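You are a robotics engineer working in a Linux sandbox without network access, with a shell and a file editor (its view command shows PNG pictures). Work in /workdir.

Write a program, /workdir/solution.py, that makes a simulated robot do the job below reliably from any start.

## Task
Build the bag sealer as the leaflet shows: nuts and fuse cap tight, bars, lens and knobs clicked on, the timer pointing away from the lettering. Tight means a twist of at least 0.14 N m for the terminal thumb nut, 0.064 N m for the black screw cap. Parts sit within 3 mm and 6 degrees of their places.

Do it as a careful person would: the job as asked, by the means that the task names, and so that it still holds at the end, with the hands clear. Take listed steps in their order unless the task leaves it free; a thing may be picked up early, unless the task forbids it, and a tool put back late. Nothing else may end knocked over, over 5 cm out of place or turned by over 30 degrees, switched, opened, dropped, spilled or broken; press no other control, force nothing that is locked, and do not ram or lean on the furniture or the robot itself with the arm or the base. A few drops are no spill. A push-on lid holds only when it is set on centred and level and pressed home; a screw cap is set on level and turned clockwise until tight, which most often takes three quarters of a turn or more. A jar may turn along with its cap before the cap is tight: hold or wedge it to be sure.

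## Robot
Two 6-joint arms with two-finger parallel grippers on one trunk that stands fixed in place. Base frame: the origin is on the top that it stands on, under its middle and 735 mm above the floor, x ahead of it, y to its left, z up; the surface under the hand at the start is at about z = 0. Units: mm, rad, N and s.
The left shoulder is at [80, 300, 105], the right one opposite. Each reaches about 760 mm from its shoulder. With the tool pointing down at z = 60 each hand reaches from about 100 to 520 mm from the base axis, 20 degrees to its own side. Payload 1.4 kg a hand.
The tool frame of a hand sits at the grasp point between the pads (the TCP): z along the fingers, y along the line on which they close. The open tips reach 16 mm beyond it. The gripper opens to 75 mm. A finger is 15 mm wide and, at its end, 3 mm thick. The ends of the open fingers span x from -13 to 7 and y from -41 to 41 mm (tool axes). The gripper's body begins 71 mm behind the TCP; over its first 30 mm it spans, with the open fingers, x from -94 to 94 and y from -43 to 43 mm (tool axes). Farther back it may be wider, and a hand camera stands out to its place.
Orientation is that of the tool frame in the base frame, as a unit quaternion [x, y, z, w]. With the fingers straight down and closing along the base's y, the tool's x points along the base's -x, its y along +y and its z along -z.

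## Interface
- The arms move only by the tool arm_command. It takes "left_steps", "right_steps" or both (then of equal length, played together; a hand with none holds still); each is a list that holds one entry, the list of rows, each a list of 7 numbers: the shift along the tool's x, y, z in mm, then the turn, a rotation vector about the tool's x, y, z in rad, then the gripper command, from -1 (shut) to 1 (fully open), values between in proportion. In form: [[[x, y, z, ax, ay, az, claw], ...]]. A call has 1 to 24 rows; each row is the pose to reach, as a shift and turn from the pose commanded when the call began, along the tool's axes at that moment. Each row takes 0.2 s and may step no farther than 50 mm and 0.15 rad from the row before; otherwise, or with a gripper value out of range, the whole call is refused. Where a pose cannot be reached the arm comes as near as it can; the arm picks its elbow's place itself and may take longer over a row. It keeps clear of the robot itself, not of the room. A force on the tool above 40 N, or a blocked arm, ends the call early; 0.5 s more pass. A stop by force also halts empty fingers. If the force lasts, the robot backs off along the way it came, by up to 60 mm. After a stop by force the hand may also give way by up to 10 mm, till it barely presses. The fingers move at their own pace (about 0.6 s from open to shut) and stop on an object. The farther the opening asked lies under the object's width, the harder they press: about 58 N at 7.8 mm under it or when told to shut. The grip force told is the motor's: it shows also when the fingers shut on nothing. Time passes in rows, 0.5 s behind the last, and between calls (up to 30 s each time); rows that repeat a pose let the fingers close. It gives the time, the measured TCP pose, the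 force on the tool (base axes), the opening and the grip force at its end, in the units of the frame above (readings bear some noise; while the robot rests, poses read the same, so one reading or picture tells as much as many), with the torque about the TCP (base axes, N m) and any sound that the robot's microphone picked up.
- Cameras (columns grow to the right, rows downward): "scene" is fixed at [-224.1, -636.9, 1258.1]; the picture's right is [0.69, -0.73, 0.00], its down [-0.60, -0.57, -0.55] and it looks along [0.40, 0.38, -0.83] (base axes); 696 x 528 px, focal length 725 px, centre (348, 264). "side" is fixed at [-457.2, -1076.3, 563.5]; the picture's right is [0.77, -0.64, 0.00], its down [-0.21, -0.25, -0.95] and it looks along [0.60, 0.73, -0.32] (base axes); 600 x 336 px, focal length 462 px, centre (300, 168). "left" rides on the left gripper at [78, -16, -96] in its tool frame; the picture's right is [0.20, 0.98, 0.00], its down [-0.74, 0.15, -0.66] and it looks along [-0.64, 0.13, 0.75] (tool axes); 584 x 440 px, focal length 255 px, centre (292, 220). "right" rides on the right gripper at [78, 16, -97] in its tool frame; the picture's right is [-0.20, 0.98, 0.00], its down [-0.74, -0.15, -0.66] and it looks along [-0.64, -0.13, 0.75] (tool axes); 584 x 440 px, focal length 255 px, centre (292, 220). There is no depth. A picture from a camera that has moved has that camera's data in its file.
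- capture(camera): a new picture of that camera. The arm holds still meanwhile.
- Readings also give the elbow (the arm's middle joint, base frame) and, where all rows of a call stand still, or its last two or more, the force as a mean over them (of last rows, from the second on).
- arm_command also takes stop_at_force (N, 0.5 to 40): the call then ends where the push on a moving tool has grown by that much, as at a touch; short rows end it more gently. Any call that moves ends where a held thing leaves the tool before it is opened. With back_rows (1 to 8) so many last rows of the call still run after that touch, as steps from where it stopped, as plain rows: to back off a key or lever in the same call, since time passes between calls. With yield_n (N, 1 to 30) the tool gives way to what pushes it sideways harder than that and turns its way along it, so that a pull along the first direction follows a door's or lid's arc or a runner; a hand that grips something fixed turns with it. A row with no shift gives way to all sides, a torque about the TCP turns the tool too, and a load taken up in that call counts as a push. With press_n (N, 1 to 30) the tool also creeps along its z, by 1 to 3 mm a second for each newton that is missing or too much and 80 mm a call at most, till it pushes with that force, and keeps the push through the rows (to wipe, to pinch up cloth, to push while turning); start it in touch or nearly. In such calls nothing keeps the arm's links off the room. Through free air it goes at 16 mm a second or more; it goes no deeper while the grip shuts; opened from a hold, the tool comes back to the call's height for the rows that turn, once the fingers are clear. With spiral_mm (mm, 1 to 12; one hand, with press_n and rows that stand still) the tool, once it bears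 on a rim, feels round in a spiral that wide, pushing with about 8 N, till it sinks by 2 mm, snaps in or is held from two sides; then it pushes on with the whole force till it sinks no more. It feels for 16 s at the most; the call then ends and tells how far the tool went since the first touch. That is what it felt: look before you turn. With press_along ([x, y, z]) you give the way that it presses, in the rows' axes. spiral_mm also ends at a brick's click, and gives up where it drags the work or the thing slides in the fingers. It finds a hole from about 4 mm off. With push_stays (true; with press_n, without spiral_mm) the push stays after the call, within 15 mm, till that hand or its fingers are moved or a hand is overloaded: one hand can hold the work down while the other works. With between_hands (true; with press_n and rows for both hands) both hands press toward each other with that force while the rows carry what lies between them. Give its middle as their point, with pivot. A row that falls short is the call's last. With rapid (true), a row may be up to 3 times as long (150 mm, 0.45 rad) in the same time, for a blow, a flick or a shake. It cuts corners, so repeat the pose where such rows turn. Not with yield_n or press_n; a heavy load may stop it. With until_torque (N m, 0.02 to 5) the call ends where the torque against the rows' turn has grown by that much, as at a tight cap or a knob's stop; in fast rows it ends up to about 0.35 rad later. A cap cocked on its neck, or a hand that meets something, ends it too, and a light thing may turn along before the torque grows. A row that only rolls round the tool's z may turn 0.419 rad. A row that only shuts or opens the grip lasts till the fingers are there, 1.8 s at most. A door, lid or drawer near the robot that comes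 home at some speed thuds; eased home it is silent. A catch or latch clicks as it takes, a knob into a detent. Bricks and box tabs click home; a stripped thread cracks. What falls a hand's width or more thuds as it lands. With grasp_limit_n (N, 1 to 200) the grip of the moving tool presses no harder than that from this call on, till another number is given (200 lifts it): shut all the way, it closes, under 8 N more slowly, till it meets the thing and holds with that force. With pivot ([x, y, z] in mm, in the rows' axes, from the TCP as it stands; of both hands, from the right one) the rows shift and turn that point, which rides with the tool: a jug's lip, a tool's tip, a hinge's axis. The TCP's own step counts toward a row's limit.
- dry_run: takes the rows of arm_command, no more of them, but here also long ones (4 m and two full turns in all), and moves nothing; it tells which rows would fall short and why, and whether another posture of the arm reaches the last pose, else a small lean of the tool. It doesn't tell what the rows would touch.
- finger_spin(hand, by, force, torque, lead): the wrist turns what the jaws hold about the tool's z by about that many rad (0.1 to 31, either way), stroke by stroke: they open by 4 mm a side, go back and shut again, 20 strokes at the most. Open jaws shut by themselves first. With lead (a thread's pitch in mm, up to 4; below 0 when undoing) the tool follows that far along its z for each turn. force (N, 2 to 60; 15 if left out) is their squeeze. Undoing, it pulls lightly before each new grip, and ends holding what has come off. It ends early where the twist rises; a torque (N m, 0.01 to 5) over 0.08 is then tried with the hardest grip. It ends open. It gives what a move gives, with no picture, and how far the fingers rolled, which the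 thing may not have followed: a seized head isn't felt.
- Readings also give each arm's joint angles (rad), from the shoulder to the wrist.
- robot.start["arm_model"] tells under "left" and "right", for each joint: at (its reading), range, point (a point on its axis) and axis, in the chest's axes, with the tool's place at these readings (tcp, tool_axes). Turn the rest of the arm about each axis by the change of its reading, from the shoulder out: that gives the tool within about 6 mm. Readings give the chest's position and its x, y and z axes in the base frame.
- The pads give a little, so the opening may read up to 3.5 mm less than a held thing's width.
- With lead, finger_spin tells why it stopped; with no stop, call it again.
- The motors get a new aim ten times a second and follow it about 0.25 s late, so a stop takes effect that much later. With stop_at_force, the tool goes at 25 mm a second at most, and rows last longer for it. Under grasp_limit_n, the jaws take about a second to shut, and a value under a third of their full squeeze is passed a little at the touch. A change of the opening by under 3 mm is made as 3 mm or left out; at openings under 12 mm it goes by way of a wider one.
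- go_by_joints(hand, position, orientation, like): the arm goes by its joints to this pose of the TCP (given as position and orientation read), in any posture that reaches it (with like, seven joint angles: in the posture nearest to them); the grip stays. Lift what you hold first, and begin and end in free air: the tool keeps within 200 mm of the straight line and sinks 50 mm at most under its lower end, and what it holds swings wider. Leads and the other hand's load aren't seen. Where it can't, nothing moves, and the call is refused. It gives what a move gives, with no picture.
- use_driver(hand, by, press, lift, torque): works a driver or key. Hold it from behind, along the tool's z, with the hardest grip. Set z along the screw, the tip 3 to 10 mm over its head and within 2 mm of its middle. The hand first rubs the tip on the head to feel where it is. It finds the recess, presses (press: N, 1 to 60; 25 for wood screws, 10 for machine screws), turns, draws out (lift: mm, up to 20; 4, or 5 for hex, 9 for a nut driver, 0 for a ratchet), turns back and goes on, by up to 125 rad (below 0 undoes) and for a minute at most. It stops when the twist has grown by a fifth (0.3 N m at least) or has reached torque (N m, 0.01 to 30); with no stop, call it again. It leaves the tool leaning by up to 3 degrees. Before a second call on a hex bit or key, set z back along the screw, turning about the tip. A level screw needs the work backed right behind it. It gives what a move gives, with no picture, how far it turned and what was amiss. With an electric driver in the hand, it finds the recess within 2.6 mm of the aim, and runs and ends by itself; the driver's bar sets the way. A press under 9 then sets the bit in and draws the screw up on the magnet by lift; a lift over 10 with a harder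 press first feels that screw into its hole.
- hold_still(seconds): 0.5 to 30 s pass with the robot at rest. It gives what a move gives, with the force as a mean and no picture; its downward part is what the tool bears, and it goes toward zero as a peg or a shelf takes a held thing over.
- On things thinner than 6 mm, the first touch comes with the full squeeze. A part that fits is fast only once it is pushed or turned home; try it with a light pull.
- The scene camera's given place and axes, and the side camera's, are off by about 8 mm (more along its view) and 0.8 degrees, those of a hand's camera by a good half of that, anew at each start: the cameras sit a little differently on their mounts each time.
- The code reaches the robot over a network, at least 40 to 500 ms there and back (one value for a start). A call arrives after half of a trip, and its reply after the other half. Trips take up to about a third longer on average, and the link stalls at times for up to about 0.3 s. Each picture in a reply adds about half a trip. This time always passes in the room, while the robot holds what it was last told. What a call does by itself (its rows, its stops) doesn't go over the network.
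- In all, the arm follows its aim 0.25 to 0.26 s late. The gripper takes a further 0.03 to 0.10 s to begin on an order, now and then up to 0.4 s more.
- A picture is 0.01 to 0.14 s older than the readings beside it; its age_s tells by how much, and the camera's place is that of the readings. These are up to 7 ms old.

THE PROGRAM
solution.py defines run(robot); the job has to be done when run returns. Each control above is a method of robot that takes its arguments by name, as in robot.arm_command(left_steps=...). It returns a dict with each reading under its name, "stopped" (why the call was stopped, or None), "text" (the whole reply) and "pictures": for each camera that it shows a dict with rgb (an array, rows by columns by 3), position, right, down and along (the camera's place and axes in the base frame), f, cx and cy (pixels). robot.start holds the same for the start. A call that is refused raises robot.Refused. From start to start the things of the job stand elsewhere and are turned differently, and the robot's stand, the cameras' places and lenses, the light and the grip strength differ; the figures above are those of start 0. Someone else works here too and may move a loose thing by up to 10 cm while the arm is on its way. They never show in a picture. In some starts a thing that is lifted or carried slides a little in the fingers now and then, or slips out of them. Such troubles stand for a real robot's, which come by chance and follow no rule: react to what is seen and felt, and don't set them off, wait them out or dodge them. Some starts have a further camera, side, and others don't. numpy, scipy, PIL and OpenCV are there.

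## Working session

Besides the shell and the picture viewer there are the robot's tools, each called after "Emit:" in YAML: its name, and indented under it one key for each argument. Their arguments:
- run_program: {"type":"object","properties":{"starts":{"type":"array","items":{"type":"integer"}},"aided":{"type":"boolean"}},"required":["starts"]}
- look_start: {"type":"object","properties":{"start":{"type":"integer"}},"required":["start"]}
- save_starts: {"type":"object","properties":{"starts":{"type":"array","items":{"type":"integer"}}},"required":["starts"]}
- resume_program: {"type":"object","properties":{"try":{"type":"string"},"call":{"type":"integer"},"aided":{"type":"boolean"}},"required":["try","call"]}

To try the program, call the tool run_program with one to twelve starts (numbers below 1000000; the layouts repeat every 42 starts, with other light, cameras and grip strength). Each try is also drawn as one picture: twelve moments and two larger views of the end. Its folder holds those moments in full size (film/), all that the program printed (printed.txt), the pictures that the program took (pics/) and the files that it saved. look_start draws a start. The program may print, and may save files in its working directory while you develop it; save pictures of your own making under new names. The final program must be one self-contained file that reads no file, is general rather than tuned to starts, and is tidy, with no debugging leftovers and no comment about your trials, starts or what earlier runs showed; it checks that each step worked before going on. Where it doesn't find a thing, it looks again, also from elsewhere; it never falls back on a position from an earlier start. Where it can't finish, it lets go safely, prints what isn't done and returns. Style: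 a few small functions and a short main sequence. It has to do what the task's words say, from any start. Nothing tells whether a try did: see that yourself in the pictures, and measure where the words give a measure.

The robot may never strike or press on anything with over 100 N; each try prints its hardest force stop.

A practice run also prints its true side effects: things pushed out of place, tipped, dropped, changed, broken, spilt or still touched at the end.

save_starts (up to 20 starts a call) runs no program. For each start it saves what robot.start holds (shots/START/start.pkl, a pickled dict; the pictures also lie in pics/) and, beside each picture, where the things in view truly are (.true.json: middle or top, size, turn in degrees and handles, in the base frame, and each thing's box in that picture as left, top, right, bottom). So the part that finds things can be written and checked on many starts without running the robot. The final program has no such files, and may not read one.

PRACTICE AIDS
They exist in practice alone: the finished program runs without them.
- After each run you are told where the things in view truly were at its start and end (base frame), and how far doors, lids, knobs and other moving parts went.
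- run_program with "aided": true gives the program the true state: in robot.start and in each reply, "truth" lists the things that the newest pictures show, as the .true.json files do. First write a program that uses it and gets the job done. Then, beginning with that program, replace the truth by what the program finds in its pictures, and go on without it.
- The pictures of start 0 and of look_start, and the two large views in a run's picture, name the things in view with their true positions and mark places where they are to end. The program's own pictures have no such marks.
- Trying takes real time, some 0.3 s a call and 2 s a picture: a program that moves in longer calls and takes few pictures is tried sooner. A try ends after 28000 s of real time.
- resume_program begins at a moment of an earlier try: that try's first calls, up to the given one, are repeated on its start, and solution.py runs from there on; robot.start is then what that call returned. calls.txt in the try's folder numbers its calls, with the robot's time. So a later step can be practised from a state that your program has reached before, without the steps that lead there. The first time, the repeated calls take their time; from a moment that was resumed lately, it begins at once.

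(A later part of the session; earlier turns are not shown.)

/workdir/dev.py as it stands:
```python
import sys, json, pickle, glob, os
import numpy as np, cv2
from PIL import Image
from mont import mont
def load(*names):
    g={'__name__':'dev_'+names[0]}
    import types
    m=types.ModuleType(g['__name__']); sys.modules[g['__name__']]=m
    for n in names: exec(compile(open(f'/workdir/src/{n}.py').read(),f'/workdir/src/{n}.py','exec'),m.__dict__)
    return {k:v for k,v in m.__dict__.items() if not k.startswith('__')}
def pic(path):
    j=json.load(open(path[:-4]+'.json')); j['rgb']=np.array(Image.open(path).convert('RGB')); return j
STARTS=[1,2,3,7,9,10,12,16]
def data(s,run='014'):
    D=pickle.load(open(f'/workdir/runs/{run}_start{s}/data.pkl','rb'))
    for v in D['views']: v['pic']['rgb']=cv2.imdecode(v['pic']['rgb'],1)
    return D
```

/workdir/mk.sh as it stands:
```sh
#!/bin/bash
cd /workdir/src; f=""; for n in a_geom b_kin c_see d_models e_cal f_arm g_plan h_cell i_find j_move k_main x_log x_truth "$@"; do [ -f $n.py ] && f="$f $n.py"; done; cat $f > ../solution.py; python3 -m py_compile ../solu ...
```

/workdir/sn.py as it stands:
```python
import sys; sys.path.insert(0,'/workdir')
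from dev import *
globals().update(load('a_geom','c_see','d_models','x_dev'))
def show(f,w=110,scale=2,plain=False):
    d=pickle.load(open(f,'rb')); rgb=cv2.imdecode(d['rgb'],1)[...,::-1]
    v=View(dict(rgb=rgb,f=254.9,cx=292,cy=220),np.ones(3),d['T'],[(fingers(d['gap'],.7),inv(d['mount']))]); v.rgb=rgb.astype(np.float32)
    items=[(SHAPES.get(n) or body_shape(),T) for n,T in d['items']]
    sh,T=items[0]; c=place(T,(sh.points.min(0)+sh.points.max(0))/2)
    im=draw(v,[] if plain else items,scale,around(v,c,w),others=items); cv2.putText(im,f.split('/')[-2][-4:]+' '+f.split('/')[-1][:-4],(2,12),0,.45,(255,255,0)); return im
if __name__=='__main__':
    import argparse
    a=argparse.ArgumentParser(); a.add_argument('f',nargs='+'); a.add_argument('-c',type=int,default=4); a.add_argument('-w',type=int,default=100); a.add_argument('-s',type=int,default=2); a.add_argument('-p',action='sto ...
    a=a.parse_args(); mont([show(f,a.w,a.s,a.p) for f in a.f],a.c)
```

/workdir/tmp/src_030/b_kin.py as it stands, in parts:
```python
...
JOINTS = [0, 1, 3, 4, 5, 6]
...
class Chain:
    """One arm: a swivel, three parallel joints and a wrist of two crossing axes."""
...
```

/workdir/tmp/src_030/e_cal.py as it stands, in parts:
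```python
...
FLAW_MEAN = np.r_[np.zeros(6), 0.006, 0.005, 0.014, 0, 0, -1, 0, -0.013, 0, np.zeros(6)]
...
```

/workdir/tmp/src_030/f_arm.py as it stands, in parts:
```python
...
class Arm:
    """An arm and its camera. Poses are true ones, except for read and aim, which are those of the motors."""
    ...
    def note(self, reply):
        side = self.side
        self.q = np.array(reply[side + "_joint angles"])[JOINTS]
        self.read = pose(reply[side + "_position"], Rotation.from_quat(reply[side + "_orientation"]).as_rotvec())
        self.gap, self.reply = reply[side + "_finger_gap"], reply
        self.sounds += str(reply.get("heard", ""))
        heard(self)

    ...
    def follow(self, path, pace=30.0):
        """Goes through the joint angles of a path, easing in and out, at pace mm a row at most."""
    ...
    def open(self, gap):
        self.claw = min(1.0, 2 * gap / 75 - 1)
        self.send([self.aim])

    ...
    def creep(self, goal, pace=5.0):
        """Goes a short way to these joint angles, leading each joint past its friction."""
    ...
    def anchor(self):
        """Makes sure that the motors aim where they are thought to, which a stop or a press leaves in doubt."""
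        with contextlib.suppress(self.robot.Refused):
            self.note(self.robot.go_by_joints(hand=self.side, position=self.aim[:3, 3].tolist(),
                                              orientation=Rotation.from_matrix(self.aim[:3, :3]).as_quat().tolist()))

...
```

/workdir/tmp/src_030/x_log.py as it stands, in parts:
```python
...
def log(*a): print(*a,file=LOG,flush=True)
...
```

View /workdir/tmp/m.png

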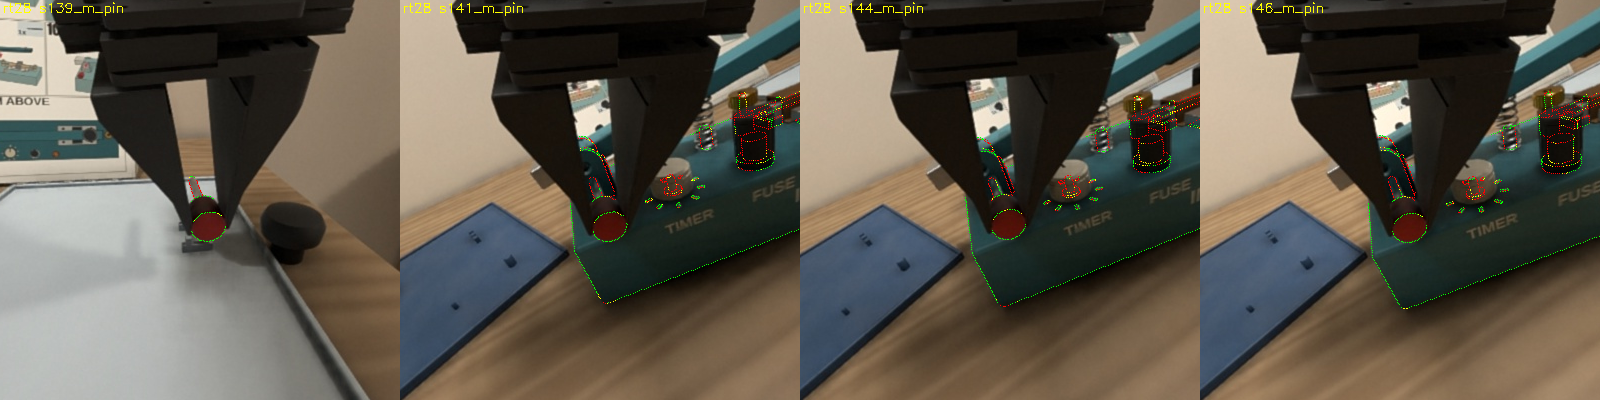

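```bash
cd /workdir; ls runs/030_start28/film; grep " pin " runs/030_start28/creep.txt | head -8; python3 - <<'EOF'
import cv2,glob
f=sorted(glob.glob('/workdir/runs/030_start28/film/*'))
print(f)
EOF
```

```text
00_0s.png
01_77s.png
02_210s.png
03_332s.png
04_648s.png
05_1040s.png
06_1442s.png
07_1973s.png
08_2691s.png
09_3143s.png
10_3681s.png
11_4285s.png
right pin -0.3280 -0.0082 2.2590 0.5354 1.5824 -0.3728 0.0000 -0.0377 -0.0703 0.1080 0.0000 0.0000 -0.0036 0.0005 0.0039 -0.0116 0.0000 -0.0057 0.0075 0.0141 0.0148 0.0155 0.0130 0.0130
right pin 1.2306 0.4641 1.1844 1.2351 1.9576 1.4372 -0.0207 0.0152 -0.0191 -0.0085 -0.0080 -0.0000 0.0105 -0.0154 0.0342 -0.0215 0.0082 -0.0004 0.0075 0.0223 0.0150 0.0150 0.0130 0.0130
right pin 1.2204 0.4639 1.1995 1.2051 1.9577 1.4368 -0.0099 0.0052 0.0609 -0.0631 -0.0081 -0.0000 0.0069 -0.0047 0.0291 -0.0150 0.0062 -0.0006 0.0075 0.0223 0.0152 0.0150 0.0130 0.0130
right pin 1.2174 0.4644 1.2895 1.1270 1.9559 1.4362 -0.0105 0.0020 0.0538 -0.0653 -0.0060 -0.0000 0.0068 -0.0046 0.0314 -0.0120 0.0074 0.0016 0.0075 0.0223 0.0152 0.0150 0.0130 0.0130
right pin 1.1977 0.4750 1.3477 1.0670 1.9523 1.4353 -0.0137 -0.0022 -0.0156 -0.0000 -0.0043 -0.0161 0.0092 -0.0080 0.0199 -0.0050 -0.0044 -0.0019 0.0075 0.0224 0.0152 0.0150 0.0130 0.0130
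right pin 1.1939 0.4660 1.3708 1.0456 1.9507 1.4137 -0.0125 0.0068 -0.0392 0.0195 -0.0000 0.0051 0.0114 -0.0065 0.0395 -0.0204 -0.0068 -0.0055 0.0075 0.0224 0.0152 0.0150 0.0130 0.0130
right pin 1.1913 0.4628 1.3900 1.0200 1.9513 1.4030 -0.0134 0.0104 -0.0592 0.0441 -0.0033 0.0128 0.0105 -0.0069 0.0425 -0.0198 -0.0148 -0.0035 0.0075 0.0224 0.0152 0.0150 0.0130 0.0130
right pin 1.1883 0.4663 1.3734 1.0443 1.9332 1.4123 0.0142 -0.0000 0.0021 0.0040 0.0042 0.0144 0.0028 -0.0029 0.0357 -0.0063 0.0016 -0.0087 0.0075 0.0222 0.0151 0.0148 0.0130 0.0130
['/workdir/runs/030_start28/film/00_0s.png', '/workdir/runs/030_start28/film/01_77s.png', '/workdir/runs/030_start28/film/02_210s.png', '/workdir/runs/030_start28/film/03_332s.png', '/workdir/runs/030_start28/film/04_648s.png', '/workdir/runs/030_start28/film/05_1040s.png', '/workdir/runs/030_start28/film/06_1442s.png', '/workdir/runs/030_start28/film/07_1973s.png', '/workdir/runs/030_start28/film/08_2691s.png', '/workdir/runs/030_start28/film/09_3143s.png', '/workdir/runs/030_start28/film/10_3681s.png', '/workdir/runs/030_start28/film/11_4285s.png']
```

View /workdir/runs/030_start28/film.png

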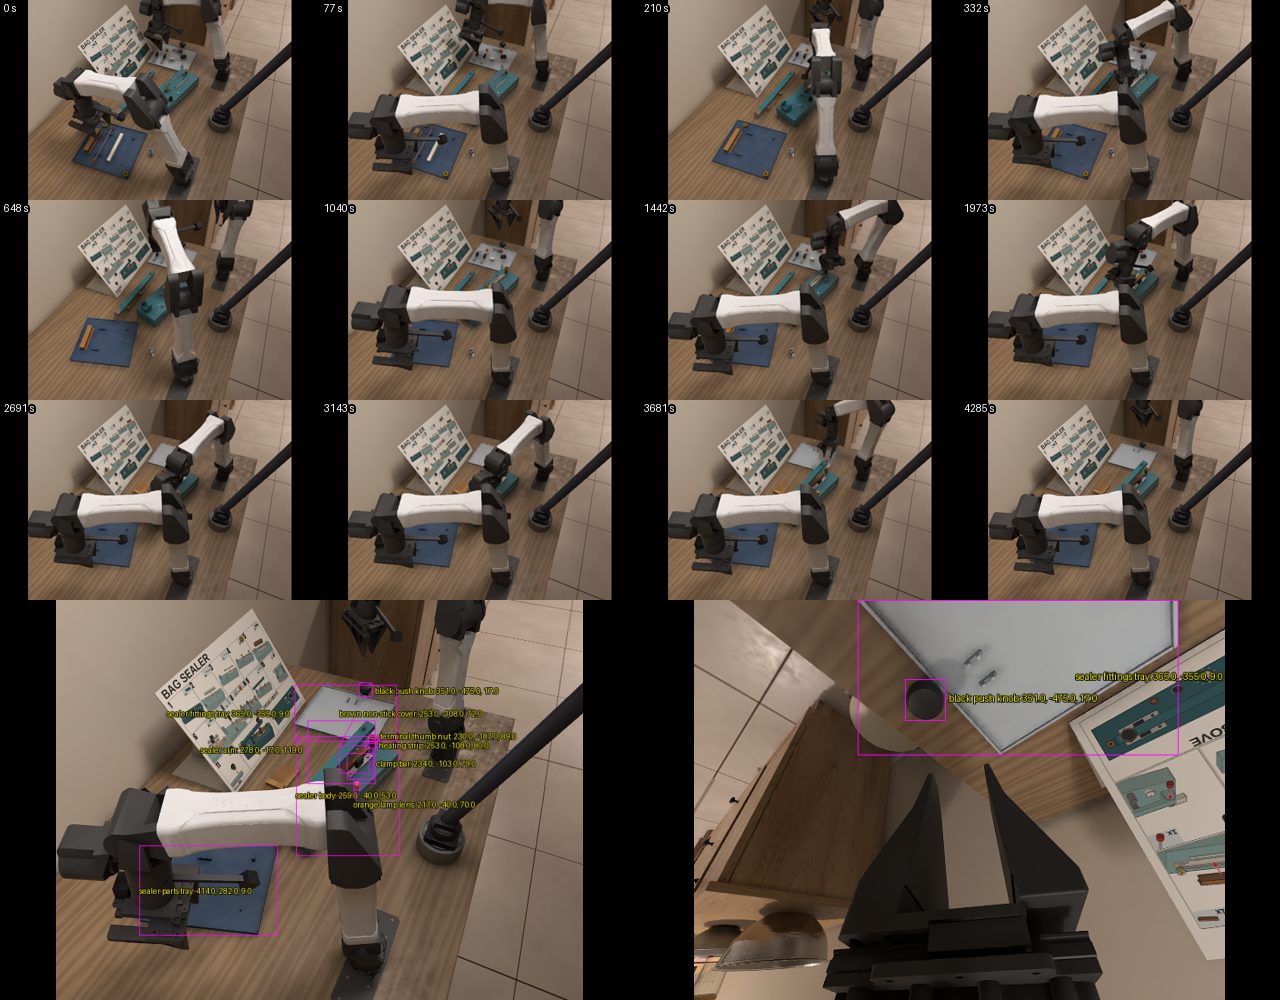

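```bash
cd /workdir; awk '$2>2405 && $2<2440' runs/030_start28/calls.txt | cut -c1-120; cat src/e9.py
```

```text
1403 2406.6 s arm_command
1404 2408.0 s arm_command
1405 2408.0 s capture
1406 2410.3 s arm_command
1407 2411.9 s arm_command
1408 2412.0 s capture
1409 2413.7 s arm_command
1410 2415.3 s arm_command
1411 2416.8 s arm_command
1412 2418.4 s arm_command
1413 2418.5 s capture
1414 2419.6 s arm_command
1415 2421.6 s arm_command
1416 2421.7 s capture
1417 2422.8 s arm_command
1418 2428.2 s arm_command
1419 2429.6 s arm_command
1420 2431.0 s arm_command
1421 2431.1 s capture
1422 2432.8 s arm_command
1423 2434.6 s arm_command
1424 2436.2 s arm_command
1425 2436.3 s capture
1426 2438.2 s arm_command
1427 2439.8 s arm_command

def run(robot):
    watch(robot); cell=Cell(robot); cell.survey(); find_furniture(cell)
    part=[p for p in cell.parts if p.name=='spring'][0]
    P=[(175,240),(139,406),(142,347),(121,222),(149,305),(118,243),(143,251),(147,246),(164,281),(160,261),(165,337),(147,283),(160,271),(146,276),(167,271)]
    for x,y in P:
        part.T=at(x,y,0); t=time.process_time()
        for a in cell.arms: a.refused=[]
        try:
            arm,grip,start,end,final=checked_plan(cell,part); T=start@grip.tool
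            log('RESULT',(x,y),arm.side,[len(a.refused) for a in cell.arms],arm.joints(T),'room %.2f'%arm.solve(T)[1][0],'z',T[:3,2],final,'cpu %.1f'%(time.process_time()-t))
        except Trouble as e: log('RESULT',(x,y),e,[len(a.refused) for a in cell.arms])
```

```bash
cd /workdir; cat > src/e12.py <<'EOF'
def run(robot):
    r=robot.start; log(r['text'])
    q=lambda r: np.array(r['right_joint angles'])[JOINTS]*1000
    log(q(r))
    for k in range(3):
        r=robot.go_by_joints(hand='right',position=list(r['right_position']),orientation=list(r['right_orientation'])); log(q(r), r['right_wrist_force'])
    log(r['text'])
EOF
./mk.sh e12
```

```text
(no output)
```

Emit:
resume_program:
  try: "runs/030_start28"
  call: 1418
  aided: true

```text
start 28: the program ran to its end; ended at 2431 s after 3 calls; force stops 0; side effects: bs pin is still touched; picture: runs/032_start28/film.png
truly, at the start (base frame, mm): sealer body middle [259.0, -40.0, 53.0], turned -105.0 degrees; white insulator bar middle [358.0, 297.0, 14.0], turned -84.0 degrees; heating strip middle [412.0, 303.0, 17.0], turned -84.0 degrees; brown non-stick cover middle [463.0, 308.0, 16.0], turned -84.0 degrees; return spring middle [211.0, 261.0, 21.0], turned -163.0 degrees; sealer arm middle [420.0, -2.0, 31.0], turned -95.0 degrees; red hinge pin middle [361.0, -415.0, 15.0], turned -90.0 degrees; terminal thumb nut middle [456.0, 223.0, 13.0], turned 50.0 degrees; terminal thumb nut middle [263.0, 378.0, 13.0], turned -10.0 degrees; clamp bar middle [405.0, -320.0, 21.0], turned -90.0 degrees; clamp bar middle [453.0, -320.0, 21.0], turned -90.0 degrees; black push knob middle [351.0, -475.0, 17.0], turned 48.0 degrees; black screw cap middle [306.0, -368.0, 18.0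], turned -10.0 degrees; orange lamp lens middle [421.0, -395.0, 14.0], turned -94.0 degrees; white timer knob middle [359.0, -324.0, 15.0], turned -179.0 degrees; sealer parts tray middle [380.0, 299.0, 9.0], turned -84.0 degrees
truly, at the end (base frame, mm): sealer body middle [259.0, -40.0, 53.0], turned -105.0 degrees; white insulator bar middle [253.0, -108.0, 70.0], turned -105.0 degrees; heating strip middle [252.0, -108.0, 80.0], turned -106.0 degrees; brown non-stick cover middle [253.0, -108.0, 72.0], turned -105.0 degrees; return spring middle [284.0, 4.0, 83.0], turned 91.0 degrees; sealer arm middle [278.0, -17.0, 119.0], turned -105.0 degrees; red hinge pin middle [299.0, 58.0, 202.0], turned -100.0 degrees; terminal thumb nut middle [274.0, -29.0, 89.0], turned -2.0 degrees; terminal thumb nut middle [230.0, -187.0, 89.0], turned 63.0 degrees; clamp bar middle [234.0, -103.0, 79.0], turned 75.0 degrees; clamp bar middle [270.0, -113.0, 79.0], turned 74.0 degrees; black push knob middle [351.0, -475.0, 17.0], turned 48.0 degrees; black screw cap middle [234.0, 9.0, 83.0], turned 168.0 degrees; orange lamp lens middle [217.0, -40.0, 70.0], turned -18.0 degrees; white timer knob middle [253.0, 64.0, 73.0], turned -106.0 degrees; sealer parts tray middle [414.0, 282.0, 9.0], turned -73.0 degrees
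```

```bash
cd /workdir; cat runs/032_start28/log.txt | cut -c1-250 | head -50
```

```text
t: 2428.2
left_position: [331.8, 423.8, 176.0]
left_orientation: [-0.206, 0.975, 0.014, 0.084]
left_wrist_force: [-3.6, -2.4, -3.4]
left_wrist_torque: [0.01, -0.05, -0.08]
left_finger_gap: 37.4
left_grasp_force: 0.0
left_joint angles: [-0.431, 0.133, 0.0, 1.466, 1.374, 1.56, -0.012]
left_elbow: [109.9, 323.0, 366.7]
right_position: [280.0, 53.0, 208.1]
right_orientation: [0.114, 0.954, 0.138, 0.242]
right_wrist_force: [-3.1, -6.2, -5.3]
right_wrist_torque: [0.05, -0.03, 0.1]
right_finger_gap: 16.2
right_grasp_force: 51.8
right_joint angles: [1.051, 0.22, 0.0, 1.307, 1.148, 1.901, 1.208]
right_elbow: [99.1, -233.2, 363.0]
right joints allow a turn about the tool's z of: [0.698, -3.491]
chest position: [0.0, 0.1, 104.9]
chest axes: [[1.0, 0.0, 0.0], [0.0, 1.0, 0.0], [0.0, 0.0, 1.0]]
[1051.  220. 1307. 1148. 1901. 1208.]
[1051.  218. 1309. 1152. 1906. 1222.] [-0.8, -0.4, -0.3]
[1049.  218. 1309. 1152. 1906. 1222.] [0.8, 0.1, -0.3]
[1049.  218. 1309. 1152. 1906. 1222.] [0.5, -0.1, -0.4]
t: 2430.6
left_position: [331.9, 423.9, 176.1]
left_orientation: [-0.207, 0.975, 0.014, 0.084]
left_wrist_force: [-3.0, -2.4, -2.2]
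left_wrist_torque: [-0.04, -0.05, -0.07]
left_finger_gap: 37.4
left_grasp_force: 0.1
left_joint angles: [-0.431, 0.133, 0.0, 1.464, 1.374, 1.56, -0.012]
left_elbow: [109.9, 323.0, 366.7]
right_position: [280.1, 51.9, 207.6]
right_orientation: [0.121, 0.953, 0.136, 0.242]
right_wrist_force: [0.5, -0.1, -0.4]
right_wrist_torque: [0.02, 0.0, 0.04]
right_finger_gap: 16.2
right_grasp_force: 52.0
right_joint angles: [1.049, 0.218, 0.0, 1.309, 1.152, 1.906, 1.222]
right_elbow: [98.2, -233.0, 363.0]
chest position: [0.0, 0.1, 104.9]
chest axes: [[1.0, 0.0, 0.0], [0.0, 1.0, 0.0], [0.0, 0.0, 1.0]]
```

```bash
cd /workdir; cat > src/e12.py <<'EOF'
def run(robot):
    arm=Arm.__new__(Arm); arm.robot,arm.side,arm.sign,arm.flaws=robot,'right',-1,FLAW_MEAN*0
    log([k for k in robot.start])
    arm.chain=Chain(robot.start['arm_model']['right'],np.array(robot.start['chest position']))
    arm.claw,arm.extra,arm.sounds,arm.refused=-1.0,np.zeros((2,2,6)),'',[]; arm.offset=np.eye(4); arm.load=None
    arm.note(robot.start); arm.aim=arm.read; arm.anchor()
    show=lambda tag: log(tag,arm.q*1000,'lag',arm.lag*1000,arm.reply['right_wrist_force'])
    show('anchored')
    arm.follow([np.array([1.2306,0.4641,1.1844,1.2351,1.9576,1.4372])]); show('followed')
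    for q in ([1.21,0.479,1.165,1.227,1.95,1.437],[1.21,0.469,1.26,1.142,1.95,1.437],[1.207,0.466,1.343,1.062,1.95,1.436],[1.184,0.473,1.332,1.067,1.948,1.419]):
        arm.creep(np.array(q)); show('crept')
    arm.anchor(); show('anchored')
EOF
./mk.sh e12
```

```text
(no output)
```

Emit:
resume_program:
  try: "runs/030_start28"
  call: 1418
  aided: true

```text
start 28: the program ran to its end; ended at 2438 s after 7 calls; force stops 0; side effects: bs pin is still touched; picture: runs/033_start28/film.png
truly, at the start (base frame, mm): sealer body middle [259.0, -40.0, 53.0], turned -105.0 degrees; white insulator bar middle [358.0, 297.0, 14.0], turned -84.0 degrees; heating strip middle [412.0, 303.0, 17.0], turned -84.0 degrees; brown non-stick cover middle [463.0, 308.0, 16.0], turned -84.0 degrees; return spring middle [211.0, 261.0, 21.0], turned -163.0 degrees; sealer arm middle [420.0, -2.0, 31.0], turned -95.0 degrees; red hinge pin middle [361.0, -415.0, 15.0], turned -90.0 degrees; terminal thumb nut middle [456.0, 223.0, 13.0], turned 50.0 degrees; terminal thumb nut middle [263.0, 378.0, 13.0], turned -10.0 degrees; clamp bar middle [405.0, -320.0, 21.0], turned -90.0 degrees; clamp bar middle [453.0, -320.0, 21.0], turned -90.0 degrees; black push knob middle [351.0, -475.0, 17.0], turned 48.0 degrees; black screw cap middle [306.0, -368.0, 18.0], turned -10.0 degrees; orange lamp lens middle [421.0, -395.0, 14.0], turned -94.0 degrees; white timer knob middle [359.0, -324.0, 15.0], turned -179.0 degrees; sealer parts tray middle [380.0, 299.0, 9.0], turned -84.0 degrees
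truly, at the end (base frame, mm): sealer body middle [259.0, -40.0, 53.0], turned -105.0 degrees; white insulator bar middle [253.0, -108.0, 70.0], turned -105.0 degrees; heating strip middle [252.0, -108.0, 80.0], turned -106.0 degrees; brown non-stick cover middle [253.0, -108.0, 72.0], turned -105.0 degrees; return spring middle [284.0, 4.0, 83.0], turned 91.0 degrees; sealer arm middle [278.0, -17.0, 119.0], turned -105.0 degrees; red hinge pin middle [267.0, 114.0, 93.0], turned -105.0 degrees; terminal thumb nut middle [274.0, -29.0, 89.0], turned -2.0 degrees; terminal thumb nut middle [230.0, -187.0, 89.0], turned 63.0 degrees; clamp bar middle [234.0, -103.0, 79.0], turned 75.0 degrees; clamp bar middle [270.0, -113.0, 79.0], turned 74.0 degrees; black push knob middle [351.0, -475.0, 17.0], turned 48.0 degrees; black screw cap middle [234.0, 9.0, 83.0], turned 168.0 degrees; orange lamp lens middle [217.0, -40.0, 70.0], turned -18.0 degrees; white timer knob middle [253.0, 64.0, 73.0], turned -106.0 degrees; arm rest middle [421.0, 9.0, 10.0], turned -95.0 degrees
```

```bash
cd /workdir; cat runs/033_start28/log.txt | cut -c1-250 | head -50; python3 - <<'EOF'
import glob,numpy as np
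for f in sorted(glob.glob('/workdir/runs/030_start*/creep.txt')):
    L=[l.split() for l in open(f)]
    R=np.array([[float(v) for v in l[14:20]] for l in L])
    bad=[(k,L[k][0][0],L[k][1][:4]) for k in range(len(L)-2) if (abs(R[k:k+3,:3]).min(0)>0.016).any()]
    print(f.split('/')[-2],len(L),len(bad),bad[:1],bad[-1:], np.percentile(abs(R),90,axis=0)*1000)
EOF
```

```text
['stopped', 'text', 't', 'left_position', 'left_orientation', 'left_wrist_force', 'left_wrist_torque', 'left_finger_gap', 'left_grasp_force', 'left_joint angles', 'left_elbow', 'right_position', 'right_orientation', 'right_wrist_force', 'right_wrist_
anchored [1051.  218. 1309. 1152. 1906. 1222.] lag [ -0.7   0.7  -1.8  -5.   -5.4 -15.2] [-0.8, -0.4, -0.3]
followed [1229.  438. 1213. 1216. 1939. 1415.] lag [  2.1  26.1 -29.2  17.9  18.   20.9] [-1.8, -6.5, -4.4]
crept [1213.  476. 1173. 1230. 1946. 1438.] lag [-1.7  2.9 -6.4 -3.4  6.4 -0.1] [-1.1, -2.7, -2.7]
crept [1211.  473. 1258. 1147. 1946. 1435.] lag [-3.9 -1.2 -1.  -5.9  4.9  0.8] [1.5, 0.6, 0.8]
crept [1208.  471. 1332. 1073. 1951. 1436.] lag [ -3.8  -4.9   9.7 -10.8  -0.6   1.2] [0.2, 2.7, 1.5]
crept [1183.  473. 1330. 1066. 1950. 1419.] lag [-0.9 -0.2 -0.2  0.8 -1.1  1. ] [-0.2, -0.7, -0.5]
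anchored [1183.  473. 1330. 1066. 1950. 1419.] lag [-0.7 -0.3 -0.   0.8 -1.1  1.2] [-0.2, 0.2, -0.5]
030_start12 190 1 [(153, 'r', 'pin')] [(153, 'r', 'pin')] [ 5.9   8.51  9.66 12.26  6.13  6.4 ]
030_start13 178 0 [] [] [4.16 5.9  8.36 9.59 8.46 6.73]
030_start16 96 0 [] [] [ 3.8   5.1  12.1   9.9   4.6   6.05]
030_start20 230 0 [] [] [ 5.22  8.03  9.82 11.53  8.1   4.12]
030_start22 218 0 [] [] [ 4.3   7.73 11.61 14.12  7.06  5.73]
030_start23 164 0 [] [] [ 4.07  7.67 10.98 10.54  6.9   3.9 ]
030_start24 250 0 [] [] [ 6.23  8.5  12.52 14.42  8.5   6.94]
030_start25 216 0 [] [] [ 3.4   7.1  10.4  10.35  7.65  4.75]
030_start26 49 0 [] [] [ 2.78  5.52 13.52 10.8   7.72  4.5 ]
030_start27 235 0 [] [] [ 2.56  9.26 11.06 21.3   6.7   6.88]
030_start28 279 34 [(148, 'r', 'pin')] [(181, 'r', 'pin')] [ 9.22  8.   29.14 14.26  8.52  5.54]
030_start29 233 1 [(184, 'l', 'pin')] [(184, 'l', 'pin')] [ 5.16  7.62 10.28 11.06  7.18  5.5 ]
```

```bash
cd /workdir; ls runs/030_start27/*m_cap* | wc -l; f=$(ls runs/030_start27/*m_cap* | sed -n '7p;11p;$p'); echo $f; python3 sn.py $f -w 290 -s 1 -c 3; awk '/^== cap/{f=1} /^== lever/{f=0} f' runs/030_start27/log.txt | grep -E "lined|entered|slid|wiggled|TRUE|push|looked" | tail -14 | cut -c1-130
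```

```text
47
runs/030_start27/s130_m_cap.pkl runs/030_start27/s134_m_cap.pkl runs/030_start27/s175_m_cap.pkl
  entered [-0.3  0.5 24.3] tilt 0.8  F [-1.5  1.8  1.9] gap 21.8
  slid [-0.5 -0.1 19.6] tilt 0.1  F [ 0.5 -2.2  0.4] gap 21.8
  slid [ 0.3 -0.1 13.5] tilt 0.2  F [-0.8  1.1 -0.6] gap 21.8
  slid [ 0.6 -0.4 11.1] tilt 0.2  F [-0.4  0.4  1.5] gap 21.8
  slid [ 0.8 -1.2 11.2] tilt 0.2  F [ 0.5 -0.9  4.3] gap 21.8
  wiggled [ 0.2 -0.3 10.5] tilt 0.4  F [-0.9  0.3  4.7] gap 21.8
  slid [-0.2 -0.9 11.7] tilt 0.3  F [ 2.7 -1.8  6.5] gap 21.8
  wiggled [ 0.7 -1.3 10.9] tilt 0.3  F [-1.1 -0.4  4.3] gap 21.8
  slid [-0.5 -0.9 11.5] tilt 0.3  F [-0.1  1.7  4.4] gap 21.8
  looked [-0.1 -1.  10.7] tilt 0.5  F [-0.1  1.7  4.4] gap 21.8
  TRUE cap (array([ 0.7, -0.7,  9.9]), 0, np.float64(118.0))
  TRUE cap (array([-0.3,  0.4,  3.9]), 0, np.float64(119.0))
  TRUE cap (array([-0.3,  0.4,  3.9]), 0, np.float64(119.0))
  TRUE cap (array([-0.3,  0.4,  0.9]), 0, np.float64(119.0))
```

View /workdir/tmp/m.png

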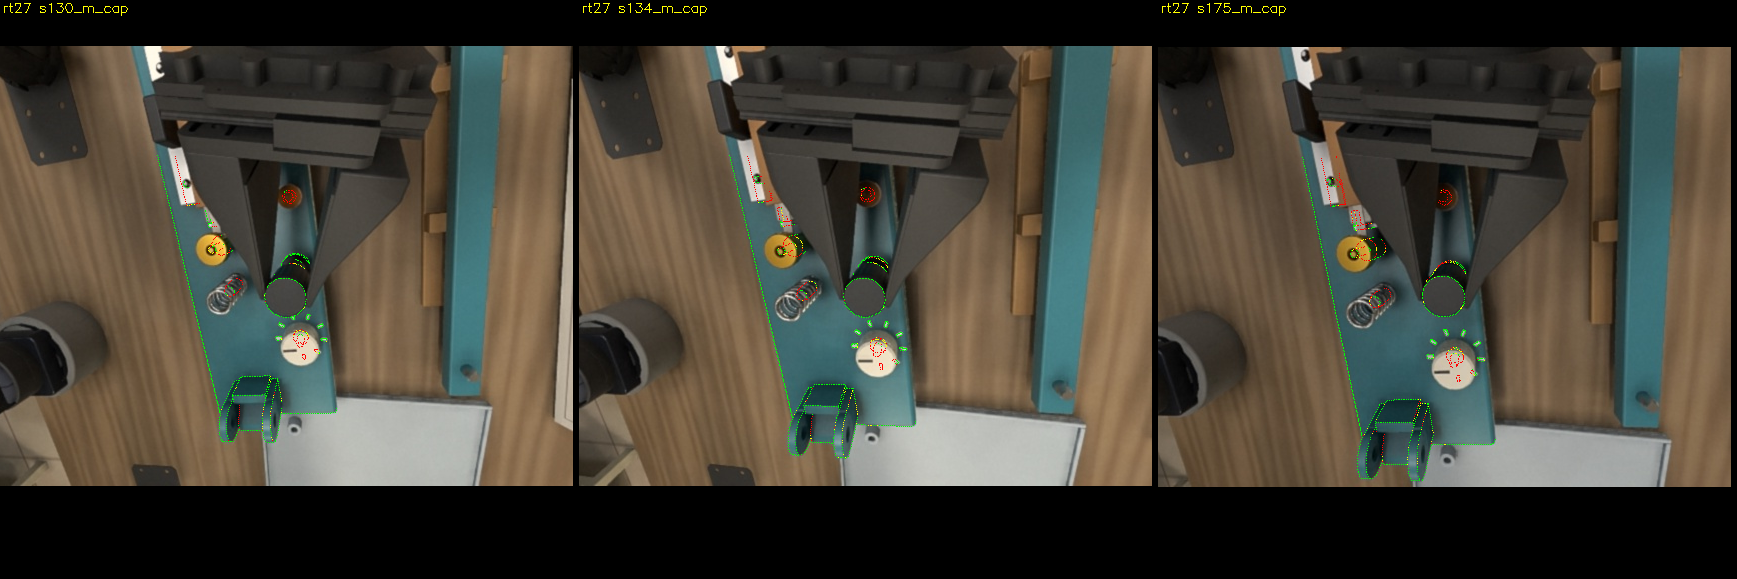

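```bash
cd /workdir; ls runs/030_start27/film; python3 - <<'EOF'
import cv2
im=cv2.imread('/workdir/runs/030_start27/film/08_1708s.png'); print(im.shape)
cv2.imwrite('/workdir/tmp/m2.png',cv2.resize(im[100:400,230:560],None,fx=3,fy=3,interpolation=cv2.INTER_CUBIC))
EOF
```

```text
00_0s.png
01_51s.png
02_162s.png
03_263s.png
04_421s.png
05_815s.png
06_1004s.png
07_1387s.png
08_1708s.png
09_2103s.png
10_2899s.png
11_3088s.png
(400, 640, 3)
```

View /workdir/tmp/m2.png

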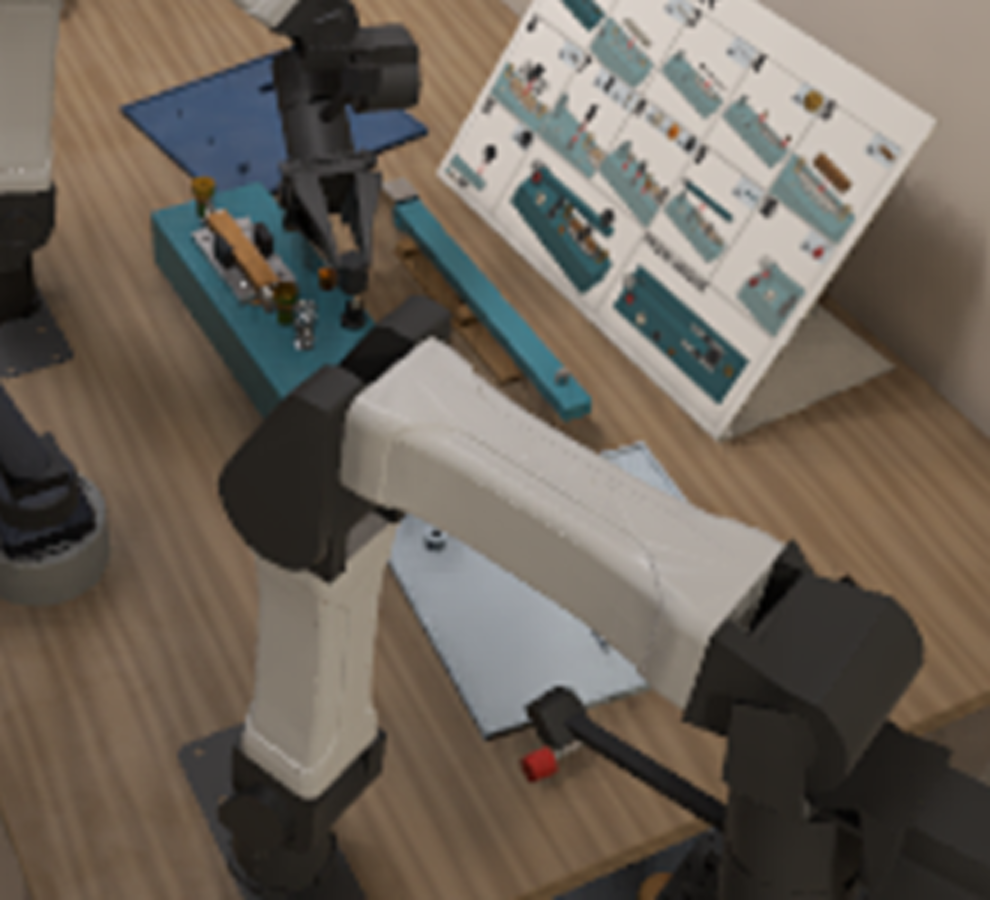

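```bash
cd /workdir; awk '/^== spring/{f=1} f' runs/030_start16/log.txt | grep -E "^plan|dry|>>|TROUBLE|see h|RES spring|gap|settled" | cut -c1-230 | head -60; python3 sn.py $(ls runs/030_start16/*p_spring* | sed -n '1p;2p;$p') -w 290 -s 1 -c 3
```

```text
plan spring left take 26.0 on 2.9 direct 28.9 spots 0 contact [ 0  0 31] tilt 30.0 inset 13
    dry False every row is in reach
    dry False every row is in reach
    dry False every row is in reach
    see h40 [69.4] [-0.4  0.3 -0.   0.1  0.   0. ] miss [-15.4  -0.2  35.8  -0.2   0.8  -0.1]
    settled 1 0.5 [-0.8] extra 
    see h14 [69.3 70.6] [-0.3  0.9  0.1  0.1  0.1  0. ] miss [-7.4  0.1 12.6 -0.  -0.4  0.5]
      >> left hand out of reach, approached as far as the arm can: row 2 (row 2: the arm would meet the robot's body; short by 4.0 mm and 0.0 rad) []
      >> the left forearm leant on something, up to 13 N ['the left forearm leant on something, up to 13 N']
TROUBLE the left arm touched something
      >> the left forearm leant on something, up to 9 N ['the left forearm leant on something, up to 9 N']
RES spring [112.5 244.9  20. ] [-5.5  1.9 -1. ] tilt 0/0 True
plan spring left take 36.7 on 2.8 direct 39.5 spots 0 contact [ 0  0 31] tilt 15.0 inset 13
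    dry True left hand would fall short: row 7, 8, 9 (row 7: the arm would meet the robot's body; short by 17.0 mm and 0.03
plan spring left take 35.0 on 5.9 direct 40.9 spots 0 contact [ 0  0 31] tilt 30.0 inset 13
    dry False left hand would fall short: row 7 (row 7: the arm would meet the robot's body; short by 11.0 mm and 0.035 rad;
    dry False every row is in reach
    dry False every row is in reach
      >> left hand out of reach, approached as far as the arm can: row 2 (row 2: the arm would meet the robot's body; short by 3.0 mm and 0.017 rad) []
    see h40 [68.4] [ 0.7 -1.  -0.   0.1 -0.  -0. ] miss [-15.6  -1.2  36.6  -0.2   1.3  -0.2]
    settled 0 0.3 [-2.1] extra 
    see h14 [68.3 69.6] [ 0.6 -0.9 -0.   0.  -0.1  0. ] miss [-8.1  0.3 13.9  0.3 -0.1 -0.3]
      >> the left forearm leant on something, up to 13 N ['the left forearm leant on something, up to 13 N']
TROUBLE the left arm touched something
      >> the left forearm leant on something, up to 11 N ['the left forearm leant on something, up to 11 N']
RES spring [330.    8.5  70.5] [ 212.  -234.5   49.5] tilt 90/0 True
plan spring left take inf on inf direct inf spots 0 contact [ 0  0 31] tilt -180.0 inset 7
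TROUBLE no hand can get the spring to its place
RES spring [330.2 -27.6  70.5] [ 212.2 -270.6   49.5] tilt 90/0 True
plan spring left take inf on inf direct inf spots 0 contact [ 0  0 31] tilt -180.0 inset 7
TROUBLE no hand can get the spring to its place
RES spring [329.5  12.3  70.5] [ 211.5 -230.7   49.5] tilt 90/0 True
plan spring left take inf on inf direct inf spots 0 contact [ 0  0 31] tilt -180.0 inset 7
TROUBLE no hand can get the spring to its place
RES spring [331.1   9.2  70.5] [ 213.1 -233.8   49.5] tilt 90/0 True
plan spring left take inf on inf direct inf spots 0 contact [ 0  0 31] tilt -180.0 inset 7
TROUBLE no hand can get the spring to its place
RES spring [329.7 -29.5  70.5] [ 211.7 -272.5   49.5] tilt 90/0 True
plan spring left take inf on inf direct inf spots 0 contact [ 0  0 31] tilt -180.0 inset 7
TROUBLE no hand can get the spring to its place
RES spring [302.9 -60.   70.5] [ 184.9 -303.    49.5] tilt 90/0 True
plan spring left take inf on inf direct inf spots 0 contact [ 0  0 31] tilt -180.0 inset 7
TROUBLE no hand can get the spring to its place
RES spring [113.5 244.5  20. ] [-4.5  1.5 -1. ] tilt 0/0 True
plan spring left take 30.6 on 8.9 direct 39.5 spots 160 contact [ 0  0 31] tilt 30.0 inset 13
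    dry False left hand would fall short: row 7 (row 7: the arm would meet the robot's body; short by 9.0 mm and 0.017 rad; 
    dry False every row is in reach
    dry False every row is in reach
    see h40 [65.8] [-0.5  0.3 -0.   0.1  0.1  0. ] miss [-16.5  -0.   35.5  -0.2   0.8   0. ]
    settled 1 0.1 [-1.6] extra 
    see h14 [66.2 68.8] [-0.9  0.2  0.   0.2  0.1  0. ] miss [-7.5 -0.2 13.6  0.2  0.1  0.1]
      >> left hand out of reach, approached as far as the arm can: row 2 (row 2: the arm would meet the robot's body; short by 4.0 mm and 0.0 rad) []
      >> the left forearm leant on something, up to 13 N ['the left forearm leant on something, up to 13 N']
TROUBLE the left arm touched something
      >> the left forearm leant on something, up to 9 N ['the left forearm leant on something, up to 9 N']
RES spring [113.5 244.4  20. ] [-4.5  1.4 -1. ] tilt 0/0 True
plan spring left take 33.2 on 10.0 direct 45.1 spots 160 contact [ 0  0 31] tilt 30.0 inset 13
    dry False left hand would fall short: row 7 (row 7: the arm would meet the robot's body; short by 9.0 mm and 0.017 rad; 
    dry False every row is in reach
    see h40 [68.9] [-0.8 -0.1 -0.   0.1  0.1 -0. ] miss [-17.    0.4  34.5  -0.1   0.6  -0.4]
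```

View /workdir/tmp/m.png

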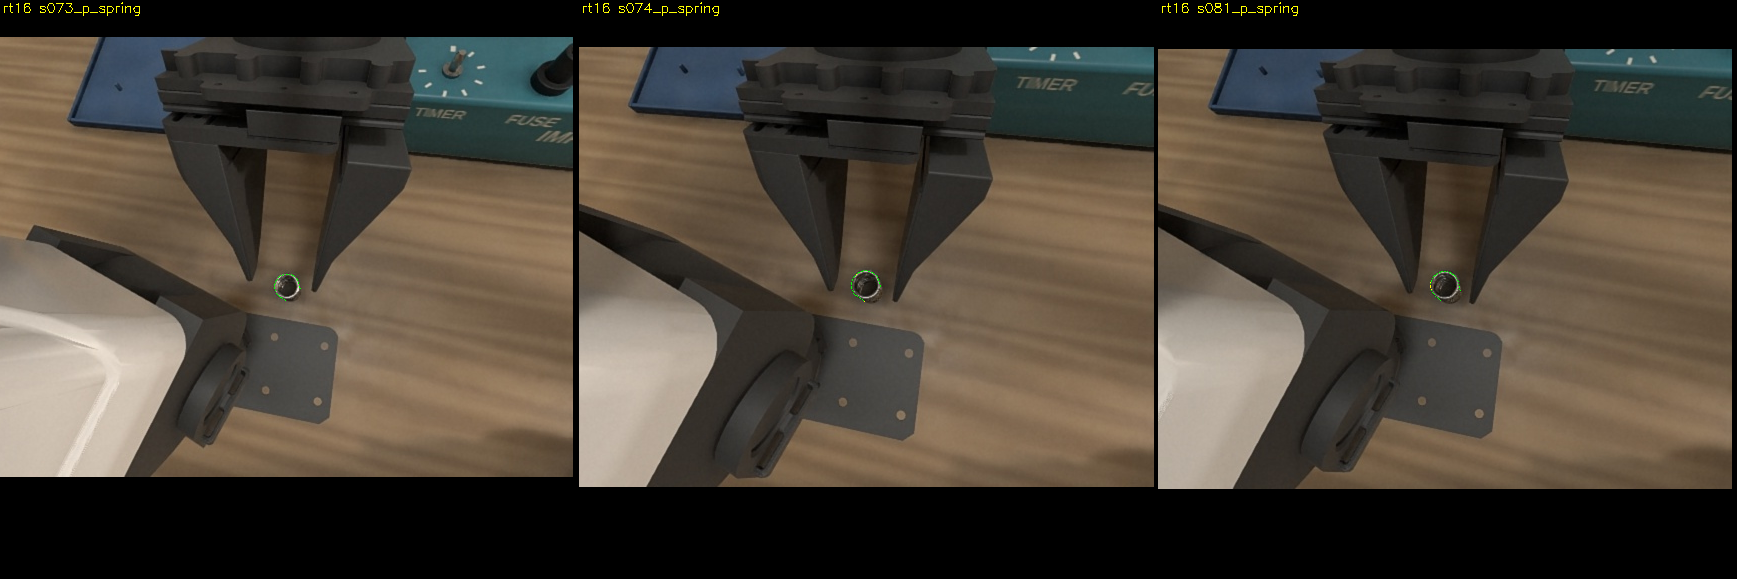

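```bash
cd /workdir/tmp; cat sv.py | head -40; cat t12.py; ls ../runs/030_start16/film; cat ../src/e10.py
```

```text
"""load a survey dump as a Cell"""
import sys,os; sys.path.insert(0,'/workdir'); sys.path.insert(0,'/workdir/tmp')
from dev import *
import time,types
os.makedirs('/tmp/scratch',exist_ok=True); _d=os.getcwd(); os.chdir('/tmp/scratch')
G=load('a_geom','b_kin','c_see','d_models','e_cal','f_arm','g_plan','h_cell','i_find','j_move','k_main','x_log','x_truth','x_dev'); os.chdir(_d)
globals().update(G); M=sys.modules['dev_a_geom']
def verbose(on=True): M.log=print if on else (lambda *a:None)
verbose(False)
def survey(run,s,n=1):
    D=pickle.load(open(f'/workdir/runs/{run}_start{s}/survey{n}.pkl','rb'))
    robot=types.SimpleNamespace(start=pickle.load(open(f'/workdir/shots/{s%42}/start.pkl','rb')))
    c=Cell(robot)
    for a,(fl,m) in zip(c.arms,D['arms']): a.flaws,a.mount=fl,m
    for j,T,m,side in D['views']:
        rgb=cv2.imdecode(j,1)[...,::-1]; v=View(dict(rgb=rgb,f=254.9,cx=292,cy=220),np.ones(3),T,[(fingers(75,.7),inv(m))]); v.rgb=rgb.astype(np.float32)/.8; v.arm=c.arms[side=='right']; c.views.append(v)
    c.body.T=D['body']; c.rest.T=D['rest']
    for t,T in zip(c.trays,D['trays']): t.T=T
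    c.obstacles.append(Thing('leaflet',LEAFLET,D['leaflet']))
    for p,(done,T) in zip(c.parts,D['parts']): p.done,p.T=done,T
    c.truth=D['truth']; c.P={p.name:p for p in c.parts}
    return c
from sv import *
import sys
for a in sys.argv[2:]:
    run,s=a.split(':'); c=survey(run,int(s)); name=sys.argv[1]
    for p in c.parts:
        if p.name==name: break
        p.done,p.T=True,p.goal
    verbose(); t0=time.time(); arm,grip,start,end,final=plan(c,p); tool=start@grip.tool
    q=arm.joints(tool)[None]; balls=place(arm.chain.forward(q),HAND[:,:3]*[1,arm.sign,1]); g=c.ground(p)
    print(a,place(p.T,p.middle),'tilt %.0f'%angle(p.T[:3,2],Z),'margin',[18-5*np.log(x) for x in (crowding(balls,arm,q),crowding(balls,arm.other,posture(arm.other,*ASIDE)[None]))],'clear',[g.clearance(tool,grip.width+k,1) for k in (0,6)],'y %.2f'%tool[2,1],'lean %.0f'%angle(tool[:3,2],-Z),'%.0fs'%(time.time()-t0))
00_0s.png
01_52s.png
02_138s.png
03_194s.png
04_304s.png
05_473s.png
06_727s.png
07_949s.png
08_1176s.png
09_1401s.png
10_1738s.png
11_2154s.png
def run(robot):
    cell=Cell(robot); part=[p for p in cell.parts if p.name=='spring'][0]
    t=[t for t in robot.start['truth'] if t['name']=='return spring']
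    log(t, robot.start['arm_model']['left']['range'])
    c=np.array(t[0]['centre'][:2],float) if t else np.array([118.,243])
    ground=Ground([]); out=[]
    for arm in cell.arms: cell.travel(arm,posture(arm,*PARKED),ground); arm.open(30)
    for arm in cell.arms:
        cell.travel(arm.other,posture(arm.other,*(ASIDE if arm.side=='right' else PARKED)),ground)
        cell.travel(arm,posture(arm,*PARKED),ground)
        u=unit(c-arm.chain.points[0,:2]*[1,1 if arm.side=='left' else -1])
        for shift in (0,8):
            T=at(*(c+shift*u))
            for g in part.grips[len(TILTS):2*len(TILTS)]:
                tools=T@part.symmetries@g.tool
                q,room=arm.solve(tools); cost=effort(arm,tools,ground,17)
                for k in np.flatnonzero((room>0.02)&(ground.clearance(tools,29,1)>-3)&(tools[:,2,2]<-.4)):
                    path=[*np.linspace(arm.q,arm.raised(tools[k],40),8)[1:],arm.raised(tools[k],14),q[k]]
                    P=arm.chain.forward(np.array(path))
                    rows=[[*map(float,twist(inv(arm.aim)@U)),2*29/75-1] for U in P]
                    try: text=robot.dry_run(**{arm.side+'_steps':[rows]})['text']
                    except robot.Refused as e: text='REFUSED '+str(e)
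                    tilt=TILTS[[h is g for h in part.grips].index(True)%len(TILTS)]
                    log(arm.side,shift,'tilt',tilt,'spin',k*15,'room %.2f cost %.1f'%(room[k],cost[k]),text[:260].replace('\n',' | '))
                    out.append((arm.side,shift,tilt,k,q[k],P[-1],arm.other.q,text))
    pickle.dump(out,open('dry.pkl','wb'))
```

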